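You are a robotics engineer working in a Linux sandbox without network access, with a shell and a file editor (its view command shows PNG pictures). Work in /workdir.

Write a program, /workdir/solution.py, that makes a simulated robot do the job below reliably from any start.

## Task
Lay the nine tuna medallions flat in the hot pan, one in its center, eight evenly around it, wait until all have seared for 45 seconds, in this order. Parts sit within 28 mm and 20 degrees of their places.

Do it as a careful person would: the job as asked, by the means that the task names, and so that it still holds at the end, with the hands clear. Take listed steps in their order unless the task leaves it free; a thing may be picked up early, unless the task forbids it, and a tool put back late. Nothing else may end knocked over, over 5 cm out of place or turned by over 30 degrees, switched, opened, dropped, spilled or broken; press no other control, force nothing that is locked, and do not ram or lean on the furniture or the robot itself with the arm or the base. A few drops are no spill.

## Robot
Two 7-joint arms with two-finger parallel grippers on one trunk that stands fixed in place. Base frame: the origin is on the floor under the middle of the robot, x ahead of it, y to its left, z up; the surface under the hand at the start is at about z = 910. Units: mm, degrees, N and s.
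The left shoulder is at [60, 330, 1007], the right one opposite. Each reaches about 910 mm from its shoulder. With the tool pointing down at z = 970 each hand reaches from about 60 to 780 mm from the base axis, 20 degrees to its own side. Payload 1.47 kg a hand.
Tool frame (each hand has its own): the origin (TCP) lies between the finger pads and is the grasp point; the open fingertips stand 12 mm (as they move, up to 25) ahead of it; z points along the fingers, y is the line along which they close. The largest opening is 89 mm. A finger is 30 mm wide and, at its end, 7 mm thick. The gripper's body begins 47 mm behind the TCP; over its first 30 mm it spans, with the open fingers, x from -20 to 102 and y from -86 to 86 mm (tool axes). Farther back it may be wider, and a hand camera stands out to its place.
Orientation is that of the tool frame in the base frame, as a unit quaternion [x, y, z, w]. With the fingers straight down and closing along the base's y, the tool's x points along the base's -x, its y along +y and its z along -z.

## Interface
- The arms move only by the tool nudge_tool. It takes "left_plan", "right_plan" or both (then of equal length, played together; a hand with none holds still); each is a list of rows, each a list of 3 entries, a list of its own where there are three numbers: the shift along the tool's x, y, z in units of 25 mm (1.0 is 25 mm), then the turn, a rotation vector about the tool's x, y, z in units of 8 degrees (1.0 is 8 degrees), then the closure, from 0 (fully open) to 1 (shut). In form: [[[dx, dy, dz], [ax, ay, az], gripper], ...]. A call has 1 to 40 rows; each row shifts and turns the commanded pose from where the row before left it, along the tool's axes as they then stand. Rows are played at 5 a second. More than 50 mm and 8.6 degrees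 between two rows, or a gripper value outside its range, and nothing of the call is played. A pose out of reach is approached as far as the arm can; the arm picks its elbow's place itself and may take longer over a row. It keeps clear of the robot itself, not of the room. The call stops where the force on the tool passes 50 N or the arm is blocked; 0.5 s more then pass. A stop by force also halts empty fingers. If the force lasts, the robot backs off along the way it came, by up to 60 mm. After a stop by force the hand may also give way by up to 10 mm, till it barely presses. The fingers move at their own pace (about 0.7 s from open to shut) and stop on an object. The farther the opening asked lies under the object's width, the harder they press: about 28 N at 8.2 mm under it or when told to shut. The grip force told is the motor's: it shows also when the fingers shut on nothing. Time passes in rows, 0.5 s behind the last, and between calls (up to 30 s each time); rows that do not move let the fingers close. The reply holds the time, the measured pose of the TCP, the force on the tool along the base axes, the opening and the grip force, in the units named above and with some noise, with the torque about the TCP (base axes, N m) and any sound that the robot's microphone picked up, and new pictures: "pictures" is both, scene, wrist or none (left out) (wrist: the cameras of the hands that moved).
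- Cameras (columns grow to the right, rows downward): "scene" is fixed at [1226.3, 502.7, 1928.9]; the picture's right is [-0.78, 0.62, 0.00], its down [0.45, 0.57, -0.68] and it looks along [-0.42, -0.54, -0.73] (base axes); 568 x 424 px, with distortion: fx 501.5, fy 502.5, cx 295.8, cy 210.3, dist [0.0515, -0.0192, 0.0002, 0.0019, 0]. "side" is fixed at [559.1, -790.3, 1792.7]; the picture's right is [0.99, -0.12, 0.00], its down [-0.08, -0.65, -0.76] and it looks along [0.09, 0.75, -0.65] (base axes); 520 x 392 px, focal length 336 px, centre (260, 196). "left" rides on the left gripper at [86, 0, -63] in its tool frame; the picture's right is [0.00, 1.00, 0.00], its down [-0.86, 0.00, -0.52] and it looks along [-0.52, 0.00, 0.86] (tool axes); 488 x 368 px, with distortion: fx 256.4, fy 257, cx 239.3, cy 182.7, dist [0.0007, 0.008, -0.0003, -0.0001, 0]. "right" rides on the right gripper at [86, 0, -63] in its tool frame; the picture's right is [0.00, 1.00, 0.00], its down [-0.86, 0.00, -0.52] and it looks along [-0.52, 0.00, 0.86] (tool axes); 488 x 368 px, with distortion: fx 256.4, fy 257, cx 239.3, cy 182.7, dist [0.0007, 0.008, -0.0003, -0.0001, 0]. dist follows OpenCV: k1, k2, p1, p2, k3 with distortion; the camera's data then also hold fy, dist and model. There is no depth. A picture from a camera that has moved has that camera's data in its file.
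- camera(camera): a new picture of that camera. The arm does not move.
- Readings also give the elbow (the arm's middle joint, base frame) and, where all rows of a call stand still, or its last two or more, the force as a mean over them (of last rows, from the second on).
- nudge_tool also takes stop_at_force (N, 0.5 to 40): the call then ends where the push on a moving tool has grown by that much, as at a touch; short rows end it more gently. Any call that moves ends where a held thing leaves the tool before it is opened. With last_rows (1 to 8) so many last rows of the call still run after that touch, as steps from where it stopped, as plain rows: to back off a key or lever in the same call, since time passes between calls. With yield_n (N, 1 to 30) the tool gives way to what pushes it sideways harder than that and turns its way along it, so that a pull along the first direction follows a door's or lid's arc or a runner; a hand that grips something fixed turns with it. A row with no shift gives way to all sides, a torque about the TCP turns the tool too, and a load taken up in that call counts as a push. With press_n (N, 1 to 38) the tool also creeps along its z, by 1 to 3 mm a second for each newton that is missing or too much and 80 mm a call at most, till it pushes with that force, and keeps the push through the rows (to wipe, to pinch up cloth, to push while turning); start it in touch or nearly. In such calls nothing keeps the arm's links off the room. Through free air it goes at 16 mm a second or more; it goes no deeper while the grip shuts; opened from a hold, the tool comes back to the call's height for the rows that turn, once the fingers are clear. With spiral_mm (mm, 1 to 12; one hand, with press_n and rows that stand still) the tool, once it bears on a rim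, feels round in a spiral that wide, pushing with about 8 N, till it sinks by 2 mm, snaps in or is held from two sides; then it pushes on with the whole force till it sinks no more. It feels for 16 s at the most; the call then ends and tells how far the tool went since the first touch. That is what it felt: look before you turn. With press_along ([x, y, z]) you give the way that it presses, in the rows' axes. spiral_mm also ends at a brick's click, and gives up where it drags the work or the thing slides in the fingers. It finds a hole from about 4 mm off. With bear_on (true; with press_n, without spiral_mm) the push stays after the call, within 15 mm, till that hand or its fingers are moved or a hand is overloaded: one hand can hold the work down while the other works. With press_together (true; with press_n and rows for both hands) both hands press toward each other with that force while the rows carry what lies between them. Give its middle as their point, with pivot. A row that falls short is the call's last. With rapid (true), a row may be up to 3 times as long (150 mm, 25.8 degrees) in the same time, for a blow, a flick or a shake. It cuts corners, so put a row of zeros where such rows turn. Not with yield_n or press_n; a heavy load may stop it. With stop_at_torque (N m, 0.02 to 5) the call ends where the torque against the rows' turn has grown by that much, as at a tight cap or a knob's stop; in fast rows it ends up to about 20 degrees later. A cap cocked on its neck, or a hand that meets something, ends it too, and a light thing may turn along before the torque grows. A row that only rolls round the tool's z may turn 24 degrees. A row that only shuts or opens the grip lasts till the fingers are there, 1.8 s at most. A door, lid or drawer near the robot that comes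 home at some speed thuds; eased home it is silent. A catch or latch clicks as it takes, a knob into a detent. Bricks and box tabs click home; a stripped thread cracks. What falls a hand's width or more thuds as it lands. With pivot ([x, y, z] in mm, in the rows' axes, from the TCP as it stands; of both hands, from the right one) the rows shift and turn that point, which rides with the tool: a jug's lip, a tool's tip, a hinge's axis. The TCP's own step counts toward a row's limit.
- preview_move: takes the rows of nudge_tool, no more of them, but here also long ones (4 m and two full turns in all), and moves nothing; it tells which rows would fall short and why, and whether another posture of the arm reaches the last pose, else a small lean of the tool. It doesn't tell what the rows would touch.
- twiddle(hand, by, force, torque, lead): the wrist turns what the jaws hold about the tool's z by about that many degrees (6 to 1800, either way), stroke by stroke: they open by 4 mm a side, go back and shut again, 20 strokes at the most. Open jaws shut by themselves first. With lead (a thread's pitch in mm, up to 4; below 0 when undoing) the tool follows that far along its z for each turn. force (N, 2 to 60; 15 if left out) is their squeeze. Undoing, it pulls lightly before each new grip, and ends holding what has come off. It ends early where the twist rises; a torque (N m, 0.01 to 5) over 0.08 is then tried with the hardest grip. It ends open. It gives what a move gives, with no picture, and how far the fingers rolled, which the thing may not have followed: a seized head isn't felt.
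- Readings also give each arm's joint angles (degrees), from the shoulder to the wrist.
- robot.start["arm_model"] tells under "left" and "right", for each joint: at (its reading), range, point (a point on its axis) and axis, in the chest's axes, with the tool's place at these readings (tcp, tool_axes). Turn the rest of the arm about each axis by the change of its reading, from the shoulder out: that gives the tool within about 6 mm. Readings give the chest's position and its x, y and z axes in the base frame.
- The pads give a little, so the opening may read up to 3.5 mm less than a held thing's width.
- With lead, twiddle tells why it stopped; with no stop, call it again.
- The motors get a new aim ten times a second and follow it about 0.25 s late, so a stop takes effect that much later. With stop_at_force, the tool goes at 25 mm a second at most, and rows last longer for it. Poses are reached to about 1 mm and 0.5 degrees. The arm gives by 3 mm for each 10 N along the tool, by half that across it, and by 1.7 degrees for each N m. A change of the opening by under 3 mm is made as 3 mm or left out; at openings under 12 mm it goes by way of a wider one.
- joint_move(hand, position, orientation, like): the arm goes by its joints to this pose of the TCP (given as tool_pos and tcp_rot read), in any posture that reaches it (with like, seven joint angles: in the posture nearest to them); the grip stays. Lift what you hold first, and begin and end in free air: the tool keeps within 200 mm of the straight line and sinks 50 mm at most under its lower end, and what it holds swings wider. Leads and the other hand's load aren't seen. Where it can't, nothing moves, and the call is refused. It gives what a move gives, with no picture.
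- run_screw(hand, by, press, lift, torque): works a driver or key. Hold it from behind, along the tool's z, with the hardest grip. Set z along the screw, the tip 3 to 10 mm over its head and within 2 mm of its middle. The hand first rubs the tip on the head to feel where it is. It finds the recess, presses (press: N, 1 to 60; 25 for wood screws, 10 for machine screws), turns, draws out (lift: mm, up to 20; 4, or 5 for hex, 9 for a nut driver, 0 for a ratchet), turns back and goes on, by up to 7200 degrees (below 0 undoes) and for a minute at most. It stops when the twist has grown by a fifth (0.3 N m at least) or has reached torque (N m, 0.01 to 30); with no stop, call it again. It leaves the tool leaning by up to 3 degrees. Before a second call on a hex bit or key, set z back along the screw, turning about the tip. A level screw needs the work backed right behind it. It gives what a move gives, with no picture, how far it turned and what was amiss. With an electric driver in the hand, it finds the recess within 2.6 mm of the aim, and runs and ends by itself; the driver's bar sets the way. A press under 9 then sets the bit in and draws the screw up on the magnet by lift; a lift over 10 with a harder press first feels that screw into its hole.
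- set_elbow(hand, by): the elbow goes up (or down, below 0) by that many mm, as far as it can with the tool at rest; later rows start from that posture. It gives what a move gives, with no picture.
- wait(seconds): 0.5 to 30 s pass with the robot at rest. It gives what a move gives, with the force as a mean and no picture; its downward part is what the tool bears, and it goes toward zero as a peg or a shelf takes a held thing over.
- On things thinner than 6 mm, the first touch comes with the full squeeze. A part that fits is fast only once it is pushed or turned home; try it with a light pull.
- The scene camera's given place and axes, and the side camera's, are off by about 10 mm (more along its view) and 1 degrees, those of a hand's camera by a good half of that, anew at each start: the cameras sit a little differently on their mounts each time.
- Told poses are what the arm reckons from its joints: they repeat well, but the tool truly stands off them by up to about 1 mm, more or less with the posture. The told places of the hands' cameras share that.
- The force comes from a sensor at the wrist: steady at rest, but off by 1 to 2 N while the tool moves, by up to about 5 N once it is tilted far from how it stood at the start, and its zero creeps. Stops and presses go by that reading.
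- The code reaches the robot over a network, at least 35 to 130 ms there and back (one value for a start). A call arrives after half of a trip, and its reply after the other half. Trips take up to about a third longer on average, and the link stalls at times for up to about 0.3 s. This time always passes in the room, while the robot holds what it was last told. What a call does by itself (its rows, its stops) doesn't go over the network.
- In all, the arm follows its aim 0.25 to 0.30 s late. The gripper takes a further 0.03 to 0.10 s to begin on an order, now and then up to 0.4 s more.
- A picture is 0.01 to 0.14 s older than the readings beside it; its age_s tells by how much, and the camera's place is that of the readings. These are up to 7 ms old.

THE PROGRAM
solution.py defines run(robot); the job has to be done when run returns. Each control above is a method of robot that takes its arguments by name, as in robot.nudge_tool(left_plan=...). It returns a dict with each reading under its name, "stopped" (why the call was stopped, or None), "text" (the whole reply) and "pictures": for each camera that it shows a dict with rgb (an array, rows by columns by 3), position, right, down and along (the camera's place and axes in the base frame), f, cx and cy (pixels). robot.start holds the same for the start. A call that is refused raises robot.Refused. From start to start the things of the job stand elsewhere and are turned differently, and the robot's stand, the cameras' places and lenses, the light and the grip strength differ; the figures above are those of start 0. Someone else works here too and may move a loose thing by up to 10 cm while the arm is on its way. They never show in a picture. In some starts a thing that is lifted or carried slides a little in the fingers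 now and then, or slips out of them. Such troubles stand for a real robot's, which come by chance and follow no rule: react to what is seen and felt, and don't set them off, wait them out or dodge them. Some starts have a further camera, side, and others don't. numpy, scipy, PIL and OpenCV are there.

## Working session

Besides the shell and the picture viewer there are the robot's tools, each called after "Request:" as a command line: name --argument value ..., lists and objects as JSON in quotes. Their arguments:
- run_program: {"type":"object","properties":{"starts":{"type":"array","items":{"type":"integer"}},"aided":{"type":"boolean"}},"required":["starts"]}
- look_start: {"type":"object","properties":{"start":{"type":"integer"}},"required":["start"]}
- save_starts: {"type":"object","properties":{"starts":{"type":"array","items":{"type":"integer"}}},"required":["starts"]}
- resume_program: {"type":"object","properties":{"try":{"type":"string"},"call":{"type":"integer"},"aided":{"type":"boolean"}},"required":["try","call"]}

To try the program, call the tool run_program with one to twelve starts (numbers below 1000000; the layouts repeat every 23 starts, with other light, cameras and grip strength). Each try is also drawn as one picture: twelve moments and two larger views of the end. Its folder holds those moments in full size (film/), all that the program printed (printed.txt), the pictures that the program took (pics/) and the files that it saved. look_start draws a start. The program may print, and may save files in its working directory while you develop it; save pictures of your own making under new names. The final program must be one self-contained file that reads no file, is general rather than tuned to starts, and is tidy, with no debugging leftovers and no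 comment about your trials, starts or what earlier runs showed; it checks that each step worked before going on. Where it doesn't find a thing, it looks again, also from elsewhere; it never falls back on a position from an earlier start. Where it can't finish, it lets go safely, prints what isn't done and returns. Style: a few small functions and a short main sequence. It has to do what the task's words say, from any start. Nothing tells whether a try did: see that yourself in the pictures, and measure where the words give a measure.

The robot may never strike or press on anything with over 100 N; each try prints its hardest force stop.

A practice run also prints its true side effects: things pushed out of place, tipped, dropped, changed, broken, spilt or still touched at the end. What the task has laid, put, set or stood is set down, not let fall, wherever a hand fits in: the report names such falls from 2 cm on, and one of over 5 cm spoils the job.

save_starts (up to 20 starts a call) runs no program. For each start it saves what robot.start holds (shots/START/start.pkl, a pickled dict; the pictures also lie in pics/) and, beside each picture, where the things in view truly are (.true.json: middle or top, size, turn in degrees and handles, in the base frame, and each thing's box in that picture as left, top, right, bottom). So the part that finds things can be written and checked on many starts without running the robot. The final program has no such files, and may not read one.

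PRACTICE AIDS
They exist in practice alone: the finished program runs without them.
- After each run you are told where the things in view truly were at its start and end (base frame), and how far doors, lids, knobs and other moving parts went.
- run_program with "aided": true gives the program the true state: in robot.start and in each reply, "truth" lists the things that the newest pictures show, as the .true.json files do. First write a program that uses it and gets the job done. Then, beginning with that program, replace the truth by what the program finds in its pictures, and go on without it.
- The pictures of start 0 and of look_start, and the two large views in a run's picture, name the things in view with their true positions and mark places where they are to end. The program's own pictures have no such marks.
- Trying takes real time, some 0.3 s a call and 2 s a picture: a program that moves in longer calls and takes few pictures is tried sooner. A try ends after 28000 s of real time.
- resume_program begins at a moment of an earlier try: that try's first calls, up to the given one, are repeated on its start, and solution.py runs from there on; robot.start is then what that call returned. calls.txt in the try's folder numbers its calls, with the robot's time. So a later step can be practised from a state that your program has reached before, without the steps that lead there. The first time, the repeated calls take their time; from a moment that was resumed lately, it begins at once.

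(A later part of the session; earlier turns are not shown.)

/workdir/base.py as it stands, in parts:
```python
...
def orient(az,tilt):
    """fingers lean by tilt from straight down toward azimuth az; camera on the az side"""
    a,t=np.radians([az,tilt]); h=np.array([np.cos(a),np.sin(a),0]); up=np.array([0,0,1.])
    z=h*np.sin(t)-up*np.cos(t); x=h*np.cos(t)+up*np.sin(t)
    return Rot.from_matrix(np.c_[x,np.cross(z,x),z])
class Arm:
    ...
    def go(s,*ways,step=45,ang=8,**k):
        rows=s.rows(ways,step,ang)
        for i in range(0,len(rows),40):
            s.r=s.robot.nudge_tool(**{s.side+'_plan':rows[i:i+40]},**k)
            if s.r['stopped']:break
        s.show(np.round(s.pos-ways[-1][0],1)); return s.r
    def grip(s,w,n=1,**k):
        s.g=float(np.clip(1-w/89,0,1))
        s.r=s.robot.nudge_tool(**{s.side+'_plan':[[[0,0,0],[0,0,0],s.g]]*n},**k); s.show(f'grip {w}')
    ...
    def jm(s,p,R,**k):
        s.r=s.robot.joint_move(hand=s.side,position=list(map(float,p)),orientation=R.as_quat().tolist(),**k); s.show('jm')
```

Request:
run_program --starts '[0]' --aided true

```text
start 0: the program ran to its end; ended at 20 s after 22 calls; force stops 0; side effects: none; picture: runs/004_start0/film.png
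truly, at the start (base frame, mm): tuna medallion middle [463.0, -35.0, 925.0], turned 91.0 degrees; tuna medallion middle [462.0, 41.0, 925.0], turned 131.0 degrees; tuna medallion middle [462.0, 117.0, 925.0], turned 171.0 degrees; tuna medallion middle [391.0, -36.0, 925.0], turned -149.0 degrees; tuna medallion middle [390.0, 40.0, 925.0], turned -109.0 degrees; tuna medallion middle [390.0, 116.0, 925.0], turned -69.0 degrees; tuna medallion middle [319.0, -37.0, 925.0], turned -29.0 degrees; tuna medallion middle [318.0, 39.0, 925.0], turned 11.0 degrees; tuna medallion middle [318.0, 115.0, 925.0], turned 51.0 degrees; saute pan middle [942.0, 56.0, 993.0], turned 38.0 degrees; medallion tray middle [390.0, 40.0, 915.0], turned 91.0 degrees; turner middle [570.0, 0.0, 920.0], turned -84.0 degrees; tongs middle [610.0, -315.0, 925.0], turned 94.0 degrees
truly, at the end (base frame, mm): tuna medallion middle [463.0, -35.0, 925.0], turned 91.0 degrees; tuna medallion middle [462.0, 41.0, 925.0], turned 131.0 degrees; tuna medallion middle [462.0, 117.0, 925.0], turned 171.0 degrees; tuna medallion middle [391.0, -36.0, 925.0], turned -149.0 degrees; tuna medallion middle [390.0, 40.0, 925.0], turned -109.0 degrees; tuna medallion middle [390.0, 116.0, 925.0], turned -69.0 degrees; tuna medallion middle [319.0, -37.0, 925.0], turned -29.0 degrees; tuna medallion middle [318.0, 39.0, 925.0], turned 11.0 degrees; tuna medallion middle [318.0, 115.0, 925.0], turned 51.0 degrees; saute pan middle [942.0, 56.0, 993.0], turned 38.0 degrees; burner grate middle [857.0, 21.0, 920.0], turned 90.0 degrees; drip bowl middle [857.0, 21.0, 893.0], turned 90.0 degrees; burner grate middle [857.0, -263.0, 920.0], turned 91.0 degrees; drip bowl middle [857.0, -263.0, 893.0], turned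 90.0 degrees; oven temperature dial middle [970.0, 39.0, 726.0], turned to 0.0 degrees (shut 0.0, open 260.0); turner middle [570.0, 0.0, 920.0], turned -84.0 degrees
truly, parts that move: oven temperature dial turns from 0 (shut) to 260 (open) degrees: 0 at the start, 0 to 0 on the way, 0 at the end
ort: row 10, 11, 12, 13, 14 (row 10: the arm is stretched; short by 6.0 mm and 0.0 degrees; no clear posture reaches the last pose from here)
11.2 right [ 0.5 -0.7  0.5] pos [ 760.5  -47.7 1060.5] F [-0.2  0.  -0.2] w 88.7 0.0 q [ 35  27 -14  93  24   6 -18] 
55 right hand would fall short: row 12, 13, 14 (row 12: the arm is stretched; short by 8.0 mm and 0.0 degrees; no clear posture reaches the last pose from here)
12.4 right [-0.2  0.7 -0.5] pos [ 759.8  -46.3 1059.5] F [0.  0.6 0. ] w 88.7 0.0 q [ 21  28   7  99  27 -13 -27] 
65 right hand would fall short: row 13, 14 (row 13: the arm is stretched; short by 7.0 mm and 0.0 degrees; no clear posture reaches the last pose from here)
13.9 right [ 0.1  0.2 -0.2] pos [ 848.2  -11.4 1019.8] F [-0.1  0.1 -0.1] w 88.7 0.1 q [ 31  51 -14  61  24  15 -15] 
15.6 right [-0.3 -0.6  0.6] pos [ 866.3   -4.7 1020.6] F [0.3 0.3 0.1] w 88.7 0.0 q [ 30  58 -14  50  23  19 -12] 
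[-0.1495457  -0.24938083 -0.0919043 ]
17.2 right [ 0.3  0.5 -0.5] pos [8.7620e+02 2.0000e-01 1.0195e+03] F [-0.3  0.1  0.1] w 88.7 0.0 q [ 28  63 -16  39  22  24 -10] 
[-0.08257564  0.06099578  0.17184393]
18.2 right [-2.3 -0.5 -0.6] pos [ 882.9    2.9 1019.4] F [ 0.3  0.4 -0.1] w 88.7 0.1 q [ 26  71 -16  25  20  30  -5] 
[ 0.29210375 -0.03024897 -0.01343446]
19.0 right [-11.4  -4.2  -0.5] pos [ 883.1    2.9 1019.5] F [-0.2  0.3  0.4] w 88.7 0.0 q [ 26  72 -16  23  20  31  -5] 
[ 0.14037947 -0.03953552  0.03438392]
19.9 right [-20.6  -8.   -0.1] pos [ 883.1    2.9 1019.9] F [-0.1  0.2  0. ] w 88.7 0.1 q [ 26  72 -16  23  20  31  -5] 
[ 0.18239459 -0.10165017 -0.04601017]
t: 19.9
left_tool_pos: [355.5, 163.4, 1260.1]
left_tcp_rot: [0.001, 1.0, -0.001, 0.002]
left_force: [-0.1, -0.4, -0.5]
left_torque: [0.06, 0.0, 0.01]
left_gripper_width: 88.7
left_gripper_force: 0.1
left_joint angles: [46.5, -15.4, -12.3, 82.3, -3.6, 112.4, -146.9]
left_elbow: [49.1, 358.0, 1302.9]
right_tool_pos: [883.1, 2.9, 1019.9]
right_tcp_rot: [0.87, 0.168, 0.454, -0.087]
right_force: [-0.1, 0.2, 0.0]
right_torque: [-0.01, -0.02, -0.04]
right_gripper_width: 88.7
right_gripper_force: 0.1
right_joint angles: [25.6, 72.1, -16.5, 22.8, 19.7, 30.9, -5.0]
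right_elbow: [332.0, -216.0, 1049.1]
right hand out of reach, approached as far as the arm can: row 1 (row 1: the arm is stretched; short by 22.0 mm and 0.0 degrees)
right joints allow a turn about the tool's z of: [180.0, -180.0]
chest position: [-0.0, -0.0, 1007.0]
chest axes: [[1.0, 0.0, 0.0], [0.0, 1.0, 0.0], [0.0, 0.0, 1.0]]
```

```bash
cd /workdir; ls runs/004_start0 runs/004_start0/pics; cut -c1-300 runs/004_start0/printed.txt | sed -n '2,4p;22,32p'; cat > grid.py <<'E'
import sys,cv2,numpy as np,os
fs=sys.argv[3:];n=int(sys.argv[2]);ims=[]
for f in fs:
    im=cv2.resize(cv2.imread(f),(488,368)); cv2.putText(im,os.path.basename(f),(5,15),0,.5,(0,255,255),1); ims.append(im)
while len(ims)%n: ims.append(0*ims[0])
cv2.imwrite(sys.argv[1],np.vstack([np.hstack(ims[i:i+n]) for i in range(0,len(ims),n)]))
E
python grid.py v/a.png 3 runs/004_start0/pics/0{0[1-9],[1-9][0-9]}*.png
```

```text
runs/004_start0:
calls.txt
film
film.png
pics
printed.txt
solution.py

runs/004_start0/pics:
000_left.json
000_left.png
000_right.json
000_right.png
000_scene.json
000_scene.png
000_side.json
000_side.png
004_right.json
004_right.png
006_right.json
006_right.png
006_scene.json
006_scene.png
023_side.json
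023_side.png
024_right.json
024_right.png
025_scene.json
025_scene.png
every row is in reach
right hand would fall short: row 14, 15, 16, 17, 18, 19, 20, 21, 22, 23, 24, 25, 26, 27 (row 14: joint 1, 7 at its end (1 is at the shoulder); short by 0.0 mm and 8.0 degrees; another posture of the arm reaches the last pose)
4.0 right jm pos [ 399.5 -140.2 1199.9] F [0.1 0.  0. ] w 88.7 0.1 q [ 52 -12 -18  90  -4 102  13] 
chest position: [-0.0, -0.0, 1007.0]
chest axes: [[1.0, 0.0, 0.0], [0.0, 1.0, 0.0], [0.0, 0.0, 1.0]]
5.6 right [ 0.6 -0.3  0.1] pos [ 420.6  -36.3 1050.1] F [ 0.4 -0.2  0.5] w 88.7 0.1 q [ 53  -3 -13 106  -1  76  20] 
7.5 right [0.2 1.2 0. ] pos [ 650.2  -78.8 1180. ] F [ 0.3  0.3 -0.1] w 88.7 0.1 q [ 43   2 -20 100   0  33   1] 
8.9 right [-0.1  0.8  3. ] pos [ 759.9  -46.2 1063. ] F [-0.2  0.   1.4] w 88.7 0.1 q [ 34  38 -21  62  17  53  -8] 
30 right hand would fall short: row 5, 6, 7, 8, 9, 10, 11, 12, 13, 14 (row 5: the arm is stretched; short by 4.0 mm and 0.0 degrees; no clear posture reaches the last pose from here)
10.1 right [ 0.  -0.2 -2.2] pos [ 760.   -47.2 1057.8] F [ 0.   0.1 -0.1] w 88.7 0.0 q [ 38  29 -19  86  19  23 -12] 
45 right hand would fall short: row 10, 11, 12, 13, 14 (row 10: the arm is stretched; short by 6.0 mm and 0.0 degrees; no clear posture reaches the last pose from here)
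11.2 right [ 0.5 -0.7  0.5] pos [ 760.5  -47.7 1060.5] F [-0.2  0.  -0.2] w 88.7 0.0 q [ 35  27 -14  93  24   6 -18] 
55 right hand would fall short: row 12, 13, 14 (row 12: the arm is stretched; short by 8.0 mm and 0.0 degrees; no clear posture reaches the last pose from here)
12.4 right [-0.2  0.7 -0.5] pos [ 759.8  -46.3 1059.5] F [0.  0.6 0. ] w 88.7 0.0 q [ 21  28   7  99  27 -13 -27] 
```

View /workdir/v/a.png

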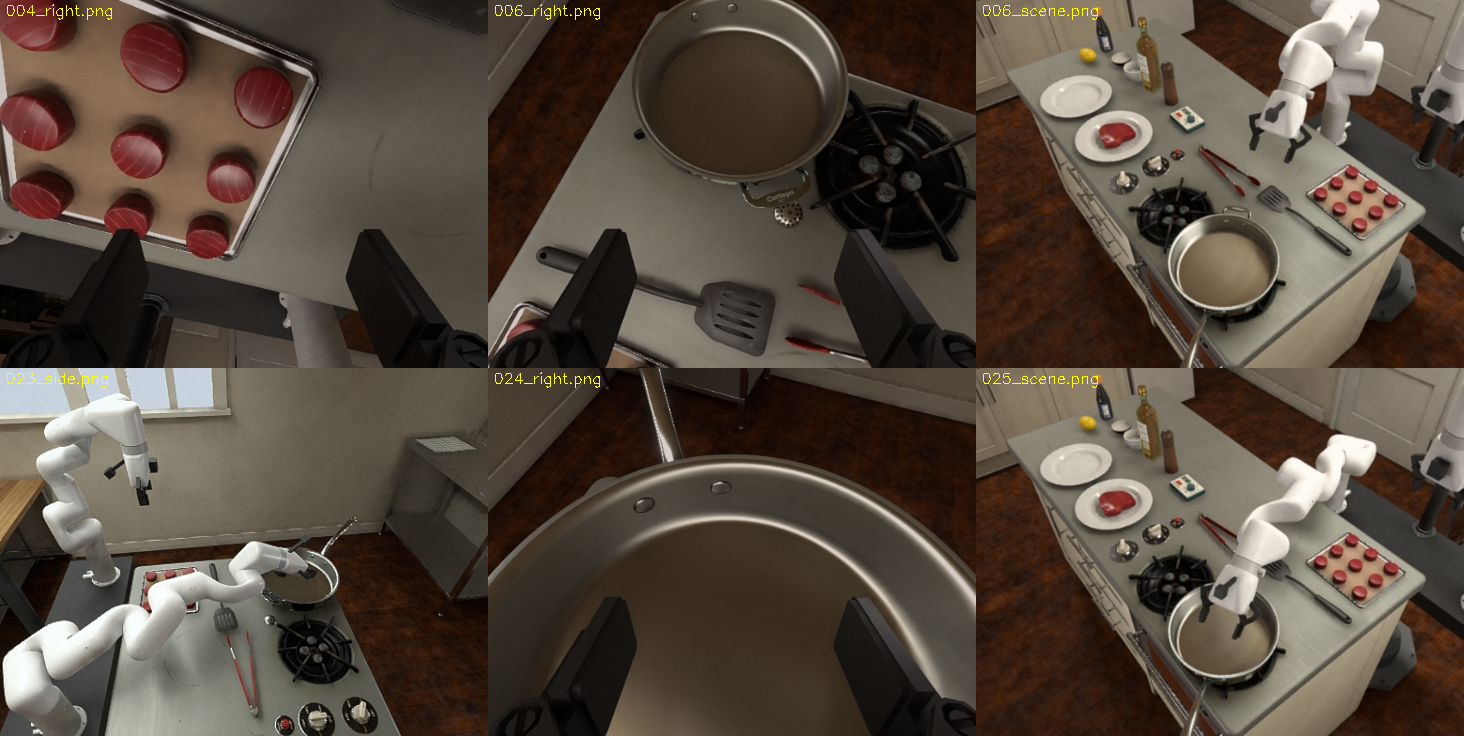

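```bash
cd /workdir; cat base.py - > solution.py <<'E'
def run(robot):
    np.set_printoptions(suppress=True)
    a=Arm(robot,'left')
    a.jm([500,264,1200],orient(0,0),like=[30,-10,0,85,0,105,20])
    a.go(([620,264,1200],orient(0,30)),pictures='both')
    a.grip(0)
    a.go(([690,264,1020],orient(0,0)),([690,264,975],None))
    a.go(([690,264,945],None),step=1.5,stop_at_force=2)
    for d in ([-140,0],[0,140],[0,-140]):
        a.go(([700,264,985],None))
        a.go(([700+d[0]*.7,264+d[1]*.7,985],None))
        a.go(([700+d[0],264+d[1],985],None),step=1.5,stop_at_force=2)
    a.go(([700,264,1040],None),([569,264,1040],None))
    a.go(([569,264,1000],None),step=1.5,stop_at_force=2)
    a.go(([569,264,1100],None))
    a.grip(42,pictures='both')
    b=Arm(robot,'right'); b.r=a.r
    b.jm([500,-230,1100],orient(0,0),like=[30,-10,0,85,0,105,20])
    b.grip(62)
    b.go(([645,-225,1000],None),([645,-225,946],None),pictures='wrist')
    for w in (44,43,42,41,40):
        b.grip(w,3); b.grip(w,3)
        b.go(([645,-225,956],None)); print([t['centre'] for t in robot.camera(camera='side')['truth'] if abs(t['centre'][0]-645)<20 and abs(t['centre'][1]+225)<20])
        b.go(([645,-225,946],None))
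        b.grip(56)
    print(b.r['text'])
E
```

```text
(no output)
```

Request:
run_program --starts '[8]' --aided true

```text
start 8: the program ran to its end; ended at 76 s after 51 calls; force stops 0; side effects: none; picture: runs/005_start8/film.png
truly, at the start (base frame, mm): tuna medallion middle [714.0, -147.0, 925.0], turned -175.0 degrees; tuna medallion middle [639.0, -153.0, 925.0], turned -135.0 degrees; tuna medallion middle [563.0, -159.0, 925.0], turned -95.0 degrees; tuna medallion middle [720.0, -219.0, 925.0], turned -55.0 degrees; tuna medallion middle [645.0, -225.0, 925.0], turned -15.0 degrees; tuna medallion middle [569.0, -231.0, 925.0], turned 25.0 degrees; tuna medallion middle [726.0, -290.0, 925.0], turned 65.0 degrees; tuna medallion middle [650.0, -297.0, 925.0], turned 105.0 degrees; tuna medallion middle [575.0, -303.0, 925.0], turned 145.0 degrees; saute pan middle [644.0, 342.0, 993.0], turned 128.0 degrees
truly, at the end (base frame, mm): tuna medallion middle [714.0, -147.0, 925.0], turned -175.0 degrees; tuna medallion middle [639.0, -153.0, 925.0], turned -135.0 degrees; tuna medallion middle [563.0, -159.0, 925.0], turned -95.0 degrees; tuna medallion middle [720.0, -219.0, 925.0], turned -55.0 degrees; tuna medallion middle [645.0, -225.0, 925.0], turned -15.0 degrees; tuna medallion middle [569.0, -231.0, 925.0], turned 25.0 degrees; tuna medallion middle [726.0, -291.0, 925.0], turned 65.0 degrees; tuna medallion middle [650.0, -297.0, 925.0], turned 105.0 degrees; tuna medallion middle [575.0, -303.0, 925.0], turned 145.0 degrees; saute pan middle [644.0, 342.0, 993.0], turned 128.0 degrees; medallion tray middle [645.0, -225.0, 915.0], turned -175.0 degrees; turner middle [700.0, -30.0, 920.0], turned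 6.0 degrees; burner grate middle [679.0, 257.0, 920.0], turned -180.0 degrees; drip bowl middle [679.0, 257.0, 893.0], turned 180.0 degrees; oven temperature dial middle [661.0, 370.0, 726.0], turned to 0.0 degrees (shut 0.0, open 260.0); burner grate middle [963.0, 256.0, 920.0], turned -179.0 degrees
truly, parts that move: oven temperature dial turns from 0 (shut) to 260 (open) degrees: 0 at the start, 0 to 0 on the way, 0 at the end; oven mode dial turns from 0 (shut) to 270 (open) degrees: 0 at the start, 0 to 0 on the way, 0 at the end
42 pos [ 644.4 -225.   946.5] F [0.1 0.1 0.3] w 42.0 0.7 q [14 25 -5 87  2 68  9] 
61.8 right grip 42 pos [ 644.4 -225.   946.5] F [ 0.2 -0.1  0.2] w 42.0 0.3 q [14 25 -5 87  2 68  9] 
62.8 right [0.5 0.5 0. ] pos [ 645.5 -224.5  956. ] F [ 0.  -0.1 -0.3] w 42.0 0.2 q [14 25 -5 86  2 70  9] 
[[646.0, -224.0, 934.0], [645.0, -225.0, 915.0]]
63.7 right [ 0.2 -0.3  0.7] pos [ 645.2 -225.3  946.7] F [ 0.2  0.3 -0.3] w 42.0 1.0 q [14 25 -5 87  2 68  9] 
64.7 right grip 56 pos [ 645.  -225.1  946.5] F [0.  0.1 0.2] w 56.0 0.0 q [14 25 -5 87  2 68  9] 
66.1 right grip 41 pos [ 645.  -225.   946.6] F [0.1 0.3 0.5] w 41.6 1.6 q [14 25 -5 87  2 68  9] 
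67.3 right grip 41 pos [ 645.  -225.   946.6] F [0.1 0.5 0.5] w 41.6 1.5 q [14 25 -5 87  2 68  9] 
68.1 right [-0.7 -0.6 -0.9] pos [ 644.3 -225.6  955.1] F [ 0.3 -0.1 -0.4] w 41.6 1.3 q [14 25 -5 86  2 69  9] 
[[644.0, -225.0, 934.0], [645.0, -225.0, 915.0]]
69.0 right [0.6 0.8 0.8] pos [ 645.6 -224.2  946.8] F [0.2 0.3 0.1] w 41.6 1.7 q [14 25 -5 87  2 68  9] 
70.0 right grip 56 pos [ 645.6 -224.2  946.3] F [0.3 0.1 0.3] w 55.6 0.1 q [14 25 -5 87  2 68  9] 
71.5 right grip 40 pos [ 645.6 -224.2  946.4] F [0.  0.  0.5] w 41.2 3.0 q [14 25 -5 87  2 68  9] 
72.8 right grip 40 pos [ 645.6 -224.3  946.4] F [-0.1  0.1  0.5] w 41.2 3.5 q [14 25 -5 87  2 68  9] 
73.6 right [-0.5 -0.3 -0.7] pos [ 644.5 -225.3  955.3] F [ 0.1  0.  -0.1] w 41.2 3.2 q [14 25 -5 86  2 70  9] 
[[644.0, -225.0, 934.0], [645.0, -225.0, 915.0]]
74.5 right [ 0.6 -0.2  0.6] pos [ 645.6 -225.2  946.6] F [ 0.4  0.  -0.2] w 41.2 3.5 q [14 25 -5 87  2 68  9] 
75.5 right grip 56 pos [ 645.4 -225.2  946.5] F [0.2 0.2 0.2] w 55.6 0.0 q [14 25 -5 87  2 68  9] 
t: 75.5
left_tool_pos: [568.3, 262.8, 1100.1]
left_tcp_rot: [1.0, 0.001, 0.0, 0.0]
left_force: [-0.1, 0.0, 0.2]
left_mean force: [0.0, -0.02, 0.12]
left_torque: [0.0, -0.02, 0.0]
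left_gripper_width: 41.6
left_gripper_force: 0.2
left_joint angles: [13.8, 7.5, -7.0, 86.1, 0.9, 86.5, 6.9]
left_elbow: [149.0, 315.0, 1291.0]
right_tool_pos: [645.4, -225.2, 946.5]
right_tcp_rot: [1.0, 0.0, -0.001, -0.001]
right_force: [0.2, 0.2, 0.2]
right_mean force: [0.15, 0.06, 0.1]
right_torque: [-0.03, 0.04, 0.01]
right_gripper_width: 55.6
right_gripper_force: 0.0
right_joint angles: [14.0, 25.3, -5.0, 86.7, 2.4, 68.2, 8.6]
right_elbow: [228.8, -293.0, 1249.1]
right joints allow a turn about the tool's z of: [180.0, -190.0]
chest position: [0.1, 0.0, 1006.9]
chest axes: [[1.0, 0.0, 0.0], [0.0, 1.0, 0.0], [0.0, 0.0, 1.0]]
```

```bash
cd /workdir; cut -c1-200 runs/005_start8/printed.txt | sed -n '1,36p' | sed 's/q \[[^]]*\]//'; ls runs/005_start8/pics/*.png | tail -n +5 | head -6 | xargs python grid.py v/a.png 3
```

```text
3.8 left jm pos [ 499.6  264.  1200. ] F [-0.1  0.1  0. ] w 88.8 0.1  
5.2 left [0.4 0.2 1. ] pos [ 620.4  264.2 1201. ] F [0.  0.1 0.3] w 88.8 0.1  
6.6 left grip 0 pos [ 620.2  264.  1200.1] F [ 0.   0.3 -0.3] w 0.0 22.1  
8.5 left [-0.2  0.5 -0.8] pos [689.8 264.5 974.2] F [ 0.   0.5 -0.3] w 0.0 22.5  
11.6 left [ 0.4  0.4 15.2] pos [690.4 264.4 960.2] F [-0.5  0.2  0.7] w 0.0 22.6  stopped in row 12 (left hand): the force on the tool changed by as much as was asked; t
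12.5 left [-0.7 -0.3 -0.2] pos [699.3 263.7 984.8] F [0.1 0.  0.2] w 0.0 22.6  
13.9 left [0.  0.  0.6] pos [602.  264.  985.6] F [ 0.   0.1 -0.2] w 0.0 22.4  
16.9 left [28.9  0.3  1.3] pos [588.9 264.3 986.3] F [-0.1  0.1 -0.2] w 0.0 23.0  stopped in row 12 (left hand): the force on the tool changed by as much as was asked; t
18.9 left [ 0.  -0.3  0.2] pos [700.  263.7 985.2] F [-0.1  0.1 -0.2] w 0.0 22.4  
20.9 left [ 0.2 -1.4 -0.1] pos [700.2 360.6 984.9] F [-0.2  0.1  0. ] w 0.0 23.1  
24.9 left [  0.7 -20.7  -0.7] pos [700.7 383.3 984.3] F [-0.1 -0.9  0. ] w 0.0 22.4  stopped in row 17 (left hand): the force on the tool changed by as much as was asked
26.9 left [-0.9  1.7  0.2] pos [699.1 265.7 985.2] F [ 0.1 -0.1 -0.1] w 0.0 22.6  
28.3 left [ 0.5  0.7 -0.4] pos [700.5 166.7 984.6] F [ 0.   0.1 -0.1] w 0.0 22.8  
32.0 left [ 0.1 23.4 -0.8] pos [700.1 147.4 984.2] F [0.  0.4 0.1] w 0.0 22.8  stopped in row 15 (left hand): the force on the tool changed by as much as was asked; the command
34.6 left [ 0.1 -0.9 -0.6] pos [ 569.1  263.1 1039.4] F [ 0.  -0.1  0.1] w 0.0 22.9  
38.2 left [ 0.3 -0.5 20.1] pos [ 569.3  263.5 1020.1] F [0.  0.  0.4] w 0.0 22.9  stopped in row 15 (left hand): the force on the tool changed by as much as was asked; t
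40.0 left [-0.7 -1.2  0.1] pos [ 568.3  262.8 1100.1] F [0.  0.1 0.1] w 0.0 22.3  
41.6 left grip 42 pos [ 568.3  262.8 1100.1] F [-0.1  0.   0.2] w 41.6 0.1  
45.3 right jm pos [ 500.3 -230.  1100.2] F [ 0.3 -0.1  0.3] w 88.8 0.0  
46.3 right grip 62 pos [ 500.3 -230.2 1100.2] F [0.2 0.  0.2] w 62.0 0.1  
48.1 right [0.2 0.1 0.2] pos [ 645.2 -224.9  946.2] F [0.2 0.1 1. ] w 62.0 0.0  
49.8 right grip 44 pos [ 644.7 -224.9  946. ] F [ 0.2 -0.1  0.2] w 44.0 0.0  
51.0 right grip 44 pos [ 644.7 -224.9  946. ] F [0.3 0.  0.1] w 44.0 0.2  
51.8 right [ 0.5 -0.9  0.6] pos [ 645.5 -225.9  956.6] F [ 0.2  0.2 -0.1] w 44.0 0.0  
[[645.0, -225.0, 925.0], [645.0, -225.0, 915.0]]
52.9 right [-0.5  0.4  0.1] pos [ 644.5 -224.6  946.1] F [0.1 0.1 0.1] w 44.0 0.0  
53.9 right grip 56 pos [ 644.9 -224.6  945.1] F [0.1 0.  0.3] w 56.0 0.2  
55.3 right grip 43 pos [ 644.8 -224.7  945.1] F [-0.1  0.1  0.4] w 42.8 0.1  
56.5 right grip 43 pos [ 644.8 -224.7  945.1] F [0.  0.  0.5] w 42.8 0.0  
57.3 right [ 0.2 -0.2 -0.3] pos [ 645.2 -225.2  955.7] F [0.2 0.  0.1] w 42.8 0.2  
[[645.0, -225.0, 925.0], [645.0, -225.0, 915.0]]
58.2 right [-0.6  0.1  0.5] pos [ 644.4 -224.9  946.5] F [0.1 0.  0.4] w 42.8 0.0  
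59.2 right grip 56 pos [ 644.4 -225.   946.5] F [0.  0.  0.2] w 56.0 0.1  
60.6 right grip 42 pos [ 644.4 -225.   946.5] F [0.1 0.1 0.3] w 42.0 0.7  
61.8 right grip 42 pos [ 644.4 -225.   946.5] F [ 0.2 -0.1  0.2] w 42.0 0.3  
62.8 right [0.5 0.5 0. ] pos [ 645.5 -224.5  956. ] F [ 0.  -0.1 -0.3] w 42.0 0.2  
```

View /workdir/v/a.png

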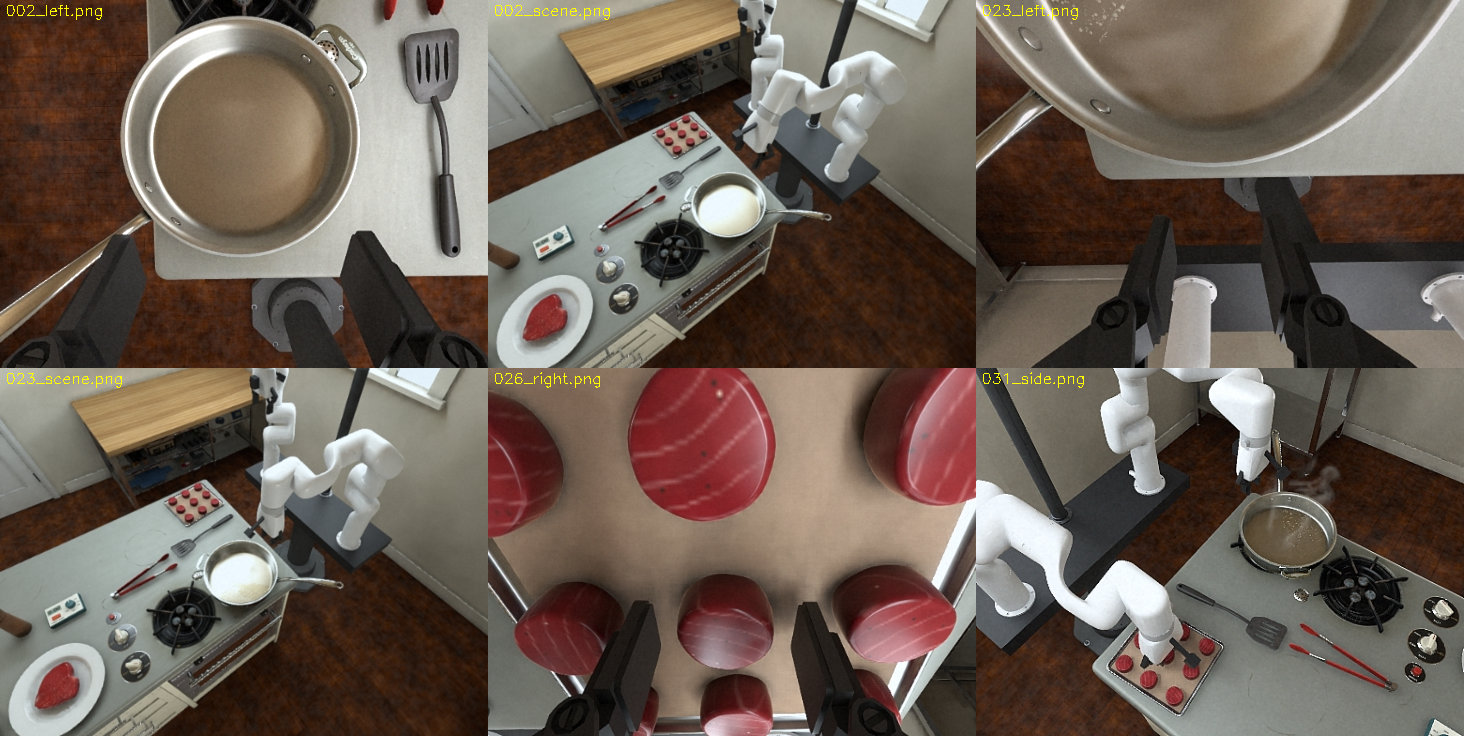

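```bash
cd /workdir; cat > geo.py <<'E'
import itertools
import numpy as np
from scipy.spatial.transform import Rotation

UP = np.array([0.0, 0.0, 1.0])
RADIUS, THICK = 21.0, 22.0
PAN_FLOOR, PAN_RIM, PAN_INNER, PAN_OUTER = 935.5, 995.5, 131.0, 139.5
SHOULDER = {"left": np.array([60.0, 330.0, 1007.0]), "right": np.array([60.0, -330.0, 1007.0])}
ARM_LENGTH, HAND_LENGTH, WRIST_OFFSET = 648.5, 246.7, 76.0
TIP, HALF_FINGER, TIP_GAP = 23.6, 15.0, 8.0
HAND = np.array([(sx * x, sy * y, z, r) for sx in (-1, 1) for sy in (-1, 1) for x, y, z, r in [
    (11, 28, 19, 4), (10, 29, 11, 5), (10, 29.5, 3, 5.5), (9, 31, -11, 7), (9, 35, -22, 7), (8, 50, -37, 7), (6, 64, -46, 7),
    (6, 55, -65, 7), (0, 20, -67, 20), (0, 25, -110, 38), (0, 0, -155, 43), (0, 0, -195, 45)]])

def heading(az):
    a = np.radians(az)
    return np.stack([np.cos(a), np.sin(a), 0 * a], -1)

def bearing(side, p):
    d = p - SHOULDER[side]
    return np.degrees(np.arctan2(d[1], d[0]))

def grip_pose(foot, az, lean, bank=0.0):
    """TCP pose that holds a medallion standing at foot"""
    az, lean, bank = np.broadcast_arrays(az, lean, bank)
    t = np.radians(lean)
    corner = TIP * np.sin(t) - HALF_FINGER * np.cos(t)
    local = np.stack([-np.maximum(corner + 1, 0), 0 * t, TIP_GAP + TIP * np.cos(t) + HALF_FINGER * np.sin(t)], -1)
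    frame = Rotation.from_euler("ZX", np.stack([az, bank], -1), degrees=True)
    rot = frame * Rotation.from_euler("YX", np.stack([-lean, 180 + 0 * lean], -1), degrees=True)
    edge = RADIUS * np.abs(np.sin(np.radians(bank)))
    return foot + frame.apply(local) + edge[..., None] * UP, rot

def stretch(side, pos, rot):
    z = rot.apply(UP)
    d = pos - HAND_LENGTH * z - SHOULDER[side]
    along = (d * z).sum(-1)
    return np.hypot(along, np.sqrt((d * d).sum(-1) - along ** 2) - WRIST_OFFSET)

def box_gap(a, b):
    return np.hypot(np.maximum(a, 0), np.maximum(b, 0)) + np.minimum(np.maximum(a, b), 0)

def clearances(pos, rot, pan, others):
    balls = pos[:, None] + np.einsum("nij,kj->nki", rot.as_matrix(), HAND[:, :3])
    wall = box_gap(PAN_INNER - np.linalg.norm(balls[..., :2] - pan[:2], axis=-1), balls[..., 2] - PAN_RIM)
    food = np.full_like(wall, 99)
    for o in others:
        food = np.minimum(food, box_gap(np.linalg.norm(balls[..., :2] - o[:2], axis=-1) - RADIUS, balls[..., 2] - o[2] - THICK))
    return (wall - HAND[:, 3]).min(1), (food - HAND[:, 3]).min(1)

def lay_options(side, place, pan, others):
    g = np.array(list(itertools.product(np.arange(0, 57.6, 2.5), (-40, -25, -15, -10, -5, 0, 5, 10, 15, 25, 40), (-15, -10, -5, 0, 5, 10, 15), (0, 10, 20, 25, 30, 35, 40))))
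    lean, swing, bank, short = g.T
    az = bearing(side, place) + swing
    foot = place - short[:, None] * heading(az)
    pos, rot = grip_pose(foot, az, lean, bank)
    spare = ARM_LENGTH - stretch(side, pos, rot)
    wall, food = clearances(pos, rot, pan, others)
    lack = lambda v, want: np.maximum(want - v, 0)
    cost = .05 * lean + .03 * abs(swing) + .3 * abs(bank) + 12 * (short > 0) + .1 * short + lack(wall, 9) ** 2 * .5 + lack(food, 4) ** 2 * .3 + lack(spare, 2) * 100 + lack(spare, 15) * .2
    return g, az, cost, spare, wall, food
E
cat > t1.py <<'E'
from geo import *
import sys
for pan in ([865.3,-5],[865.3,-55],[865.3,95],[705,265.3]):
  pan=np.r_[pan,PAN_FLOOR]
  for ph,r in ((22.5,80),(0,78)):
    if ph==0 and pan[1]!=-5: continue
    print(pan,ph,r)
    places=[pan]+[pan+r*heading(ph+45.*k) for k in range(8)]
    for i,p in enumerate(places):
        out=''
        for side in SHOULDER:
            g,az,c,sp,w,f=lay_options(side,p,pan,[pan] if i else [])
            k=c.argmin()
            if c[k]<100: out+=f' | {side} {g[k].tolist()} c{c[k]:.0f} spare {sp[k]:.0f} wall {w[k]:.1f} food {f[k]:.1f}'
        print('  ',p[:2].round(),out)
E
time python t1.py
```

```text
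[865.3  -5.  935.5] 22.5 80
   [865.  -5.]  | left [50.0, 0.0, 0.0, 0.0] c2 spare 20 wall 18.7 food 54.0 | right [47.5, 0.0, 0.0, 0.0] c2 spare 17 wall 24.4 food 54.0
   [939.  26.]  | left [57.5, 5.0, 0.0, 25.0] c21 spare 3 wall 8.0 food 2.7 | right [57.5, -5.0, 10.0, 40.0] c25 spare 2 wall 21.1 food 5.5
   [896.  69.]  | left [55.0, 10.0, 15.0, 0.0] c8 spare 19 wall 8.6 food 12.4 | right [57.5, 5.0, 0.0, 20.0] c20 spare 3 wall 9.9 food 3.1
   [835.  69.]  | left [32.5, -15.0, 10.0, 0.0] c5 spare 20 wall 8.3 food 24.7 | right [50.0, 5.0, 15.0, 0.0] c7 spare 16 wall 9.3 food 15.1
   [791.  26.]  | left [27.5, 0.0, 0.0, 0.0] c2 spare 20 wall 8.4 food 42.5 | right [30.0, -15.0, 10.0, 0.0] c5 spare 15 wall 10.1 food 24.3
   [791. -36.]  | left [32.5, 15.0, -10.0, 0.0] c5 spare 20 wall 8.3 food 24.6 | right [25.0, 0.0, 0.0, 0.0] c1 spare 14 wall 9.8 food 42.7
   [835. -79.]  | left [55.0, -10.0, -15.0, 0.0] c8 spare 18 wall 8.6 food 12.3 | right [30.0, 15.0, -10.0, 0.0] c5 spare 14 wall 10.0 food 23.8
   [896. -79.]  | left [57.5, -5.0, 0.0, 25.0] c21 spare 3 wall 8.1 food 2.7 | right [50.0, -5.0, -15.0, 0.0] c7 spare 14 wall 9.8 food 14.6
   [939. -36.]  | right [57.5, -5.0, 0.0, 25.0] c20 spare 7 wall 8.5 food 2.7
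[865.3  -5.  935.5] 0 78
   [865.  -5.]  | left [50.0, 0.0, 0.0, 0.0] c2 spare 20 wall 18.7 food 54.0 | right [47.5, 0.0, 0.0, 0.0] c2 spare 17 wall 24.4 food 54.0
   [943.  -5.]  | left [57.5, 10.0, -10.0, 40.0] c24 spare 5 wall 14.3 food 4.5 | right [57.5, -10.0, 5.0, 35.0] c23 spare 2 wall 20.7 food 4.6
   [920.  50.]  | left [57.5, -5.0, 15.0, 0.0] c9 spare 6 wall 8.3 food 6.7 | right [57.5, 10.0, -5.0, 35.0] c23 spare 3 wall 20.5 food 3.9
   [865.  73.]  | left [40.0, 0.0, 15.0, 0.0] c7 spare 14 wall 10.7 food 15.8 | right [57.5, 0.0, 15.0, 0.0] c9 spare 8 wall 10.5 food 4.9
   [810.  50.]  | left [27.5, -10.0, 5.0, 0.0] c3 spare 13 wall 9.7 food 32.9 | right [40.0, 0.0, 15.0, 0.0] c6 spare 19 wall 10.6 food 15.8
   [787.  -5.]  | left [27.5, 10.0, -5.0, 0.0] c4 spare 13 wall 9.7 food 32.8 | right [27.5, -10.0, 5.0, 0.0] c3 spare 17 wall 9.9 food 33.2
   [810. -60.]  | left [40.0, 0.0, -15.0, 0.0] c7 spare 14 wall 10.7 food 15.8 | right [27.5, 10.0, -5.0, 0.0] c3 spare 17 wall 9.5 food 32.6
   [865. -83.]  | left [57.5, 5.0, -15.0, 0.0] c9 spare 6 wall 8.4 food 6.6 | right [40.0, 0.0, -15.0, 0.0] c6 spare 17 wall 10.7 food 15.8
   [920. -60.]  | left [57.5, -10.0, 10.0, 40.0] c24 spare 5 wall 14.4 food 4.5 | right [57.5, 5.0, -15.0, 0.0] c9 spare 9 wall 8.6 food 6.4
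[865.3 -55.  935.5] 22.5 80
   [865. -55.]  | left [52.5, 0.0, 0.0, 0.0] c4 spare 6 wall 13.0 food 54.0 | right [42.5, 0.0, 0.0, 0.0] c2 spare 19 wall 35.6 food 54.0
   [939. -24.]  | left [57.5, -5.0, 15.0, 40.0] c32 spare 3 wall 7.5 food 0.0 | right [57.5, 0.0, 0.0, 35.0] c19 spare 14 wall 22.1 food 7.5
   [896.  19.]  | left [55.0, 10.0, 15.0, 0.0] c12 spare 3 wall 7.2 food 14.1 | right [57.5, 5.0, 0.0, 0.0] c6 spare 3 wall 8.3 food 11.0
   [835.  19.]  | left [37.5, 0.0, 15.0, 0.0] c6 spare 16 wall 10.4 food 20.5 | right [45.0, 15.0, 10.0, 0.0] c6 spare 13 wall 8.6 food 15.5
   [791. -24.]  | left [30.0, 5.0, 0.0, 0.0] c6 spare 9 wall 6.4 food 41.2 | right [27.5, 0.0, 10.0, 0.0] c4 spare 18 wall 10.6 food 20.4
   [791. -86.]  | left [40.0, 0.0, -15.0, 0.0] c7 spare 18 wall 8.7 food 19.2 | right [22.5, 0.0, 0.0, 0.0] c1 spare 20 wall 9.8 food 41.3
   [ 835. -129.]  | left [57.5, -5.0, -15.0, 0.0] c16 spare 5 wall 5.4 food 13.6 | right [30.0, 0.0, -10.0, 0.0] c4 spare 20 wall 9.2 food 18.3
   [ 896. -129.]  | right [47.5, -10.0, -10.0, 0.0] c6 spare 17 wall 8.5 food 14.4
   [939. -86.]  | right [57.5, 0.0, 0.0, 20.0] c17 spare 17 wall 8.9 food 3.2
[865.3  95.  935.5] 22.5 80
   [865.  95.]  | left [40.0, 0.0, 0.0, 0.0] c2 spare 22 wall 41.1 food 54.0 | right [47.5, 0.0, 0.0, 40.0] c18 spare 15 wall 11.3 food 54.0
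   [939. 126.]  | left [57.5, 0.0, 0.0, 0.0] c5 spare 7 wall 12.4 food 11.5
   [896. 169.]  | left [57.5, 40.0, 0.0, 0.0] c5 spare 13 wall 9.7 food 11.1
   [835. 169.]  | left [27.5, 0.0, 10.0, 0.0] c4 spare 20 wall 10.4 food 18.4 | right [47.5, -5.0, 15.0, 40.0] c39 spare 7 wall 3.6 food 24.3
   [791. 126.]  | left [20.0, 0.0, 0.0, 0.0] c1 spare 21 wall 9.6 food 40.2 | right [40.0, -15.0, 15.0, 0.0] c8 spare 8 wall 8.6 food 23.9
   [791.  64.]  | left [25.0, 25.0, -5.0, 0.0] c4 spare 23 wall 8.9 food 33.6 | right [37.5, 15.0, 10.0, 0.0] c22 spare 4 wall 3.7 food 33.3
   [835.  21.]  | left [42.5, -15.0, -10.0, 0.0] c6 spare 19 wall 8.7 food 16.6 | right [40.0, 5.0, -15.0, 0.0] c7 spare 14 wall 8.6 food 24.5
   [896.  21.]  | left [57.5, -10.0, 0.0, 0.0] c3 spare 16 wall 10.8 food 11.3 | right [45.0, -5.0, -15.0, 40.0] c36 spare 5 wall 4.4 food 24.4
   [939.  64.]  | left [57.5, 0.0, 0.0, 25.0] c17 spare 16 wall 27.3 food 10.8
[705.  265.3 935.5] 22.5 80
   [705. 265.]  | left [0.0, 0.0, 0.0, 0.0] c0 spare 40 wall 62.0 food 54.0 | right [50.0, 0.0, 0.0, 0.0] c3 spare 15 wall 18.7 food 54.0
   [779. 296.]  | left [10.0, 0.0, 0.0, 0.0] c0 spare 17 wall 15.4 food 37.3
   [736. 339.]  | left [10.0, 25.0, 0.0, 0.0] c1 spare 54 wall 9.0 food 29.9
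   [674. 339.]  | left [0.0, -40.0, 0.0, 0.0] c1 spare 72 wall 8.7 food 35.0 | right [57.5, -5.0, 15.0, 0.0] c12 spare 3 wall 7.0 food 9.0
   [631. 296.]  | left [0.0, 0.0, 0.0, 0.0] c0 spare 111 wall 12.9 food 39.6 | right [40.0, -5.0, 15.0, 0.0] c7 spare 17 wall 9.2 food 17.4
   [631. 235.]  | left [0.0, 5.0, 0.0, 0.0] c0 spare 105 wall 9.3 food 35.7 | right [27.5, -10.0, 5.0, 0.0] c4 spare 11 wall 9.1 food 36.1
   [674. 191.]  | left [0.0, 0.0, -5.0, 0.0] c2 spare 57 wall 8.9 food 21.2 | right [30.0, 15.0, -5.0, 0.0] c4 spare 17 wall 7.6 food 35.7
   [736. 191.]  | left [10.0, -15.0, 0.0, 0.0] c1 spare 44 wall 9.3 food 30.2 | right [40.0, 15.0, -15.0, 0.0] c7 spare 16 wall 8.9 food 17.7
   [779. 235.]  | left [12.5, 0.0, 0.0, 0.0] c1 spare 22 wall 21.0 food 42.8 | right [55.0, 0.0, -15.0, 25.0] c22 spare 15 wall 10.2 food 7.3
real	0m11.066s
user	0m10.736s
sys	0m0.447s
```

```bash
cd /workdir; cat base.py geo.py - > solution.py <<'E'
from scipy.optimize import linear_sum_assignment
LOG=[]
def snap(robot,a,tag):
    r=robot.camera(camera=a.side if a else 'scene')
    LOG.append(dict(tag=tag,side=a and a.side,pic=list(r['pictures'].values())[0],truth=r['truth'],pos=a and a.pos,quat=a and a['tcp_rot'],w=a and a['gripper_width']))
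    return r
def near(r,p):
    m=[t for t in r['truth'] if t['name']=='tuna medallion']
    t=min(m,key=lambda t:np.linalg.norm(np.array(t['centre'])-p)); print('   truth',t)
def pick_az(side,foot,lean):
    sw=np.array([0,15,30,45,60.])*(1 if side=='right' else -1); az=bearing(side,foot)+sw
    pos,rot=grip_pose(foot,az,lean); s=stretch(side,pos,rot)
    c=abs(sw)*.05+np.maximum(260-s,0)*.1+np.maximum(s-ARM_LENGTH+2,0)*100
    return az[c.argmin()],c.min()
def run(robot):
    np.set_printoptions(suppress=True,precision=1)
    T=robot.start['truth']; t=[t for t in T if t['name']=='saute pan'][0]
    pan=np.r_[t['centre'][:2],PAN_FLOOR]-98*heading(t['yaw'])
    meds=[np.array(t['centre'])-11*UP for t in T if t['name']=='tuna medallion']
    A={s:Arm(robot,s) for s in SHOULDER}
    home={'left':[330,330,1150],'right':[330,-330,1150]}
    for s,a in A.items():
        a.jm(a.pos,orient(0,0),like=[50,-10,-15,85,0,105,30])
        snap(robot,a,'cal')
        az=bearing(s,pan); a.go((pan+[0,0,265]-heading(az)*170,orient(az,48))); snap(robot,a,'pan')
        a.go((home[s],orient(0,20)))
    laid=[];last=None
    for ang in (None,0,-45,-90,-135,180,45,90,135):
        place=pan if ang is None else pan+78*heading(float(ang))
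        best=None
        for s in A:
            g,az,c,sp,w,f=lay_options(s,place,pan,laid); k=c.argmin()
            if s=='right':c=c-1
            if best is None or c[k]<best[0]: best=(c[k],s,g[k],az[k],sp[k],w[k],f[k])
        _,s,(lean,_,bank,short),az,*_=best; print('PLAN',place,best); a=A[s]
        if last and last is not a: last.go((home[last.side],orient(0,20)))
        last=a
        i=int(np.argmin([pick_az(s,m,lean)[1]+np.linalg.norm(m-SHOULDER[s])*.003 for m in meds])); m=meds.pop(i); paz=pick_az(s,m,lean)[0]
        p,R=grip_pose(m,paz,lean); hov=p+80*UP-25*heading(paz)
        a.g=1-60/89
        a.go((hov,R)); snap(robot,a,'hover')
        a.go((p+10*UP,R),(p,R),step=25); a.grip(39.8,2); snap(robot,a,'grip')
        q,Q=grip_pose(place-short*heading(az),az,lean,bank); over=q+80*UP-25*heading(az)
        a.go((hov+20*UP,R),(over,Q)); near(snap(robot,a,'over'),over)
        a.go((q+25*UP,Q),step=25)
        a.go((q,Q),step=5,stop_at_force=5)
        a.grip(49)
        if short:
            h=heading(az); t=np.radians(lean)
            Q=orient(az,lean); end=place-46*h+(3+25*np.cos(t)+15*np.sin(t))*UP; beg=end-(short+6)*h
            a.go((q+25*UP-5*h,Q),step=15); a.g=1-16/89
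            a.go((beg+28*UP,Q),step=12); snap(robot,a,'prepush'); a.go((beg,Q),step=5,stop_at_force=5); a.go((end,Q),step=5,stop_at_force=5)
            a.go((end-10*h+25*UP,Q),step=15)
        a.go((a.pos+20*UP-5*heading(az),Q),(over,Q),step=30); near(snap(robot,a,'after'),place)
        laid.append(place)
    az=bearing(s,pan); a.go((pan+[0,0,265]-heading(az)*170,orient(az,48)))
    for i in range(5):
        snap(robot,a,'wait');snap(robot,None,'wait'); r=robot.wait(seconds=25)
    print(r['text'])
    pickle.dump(LOG,open('log.pkl','wb'))
E
```

```text
(no output)
```

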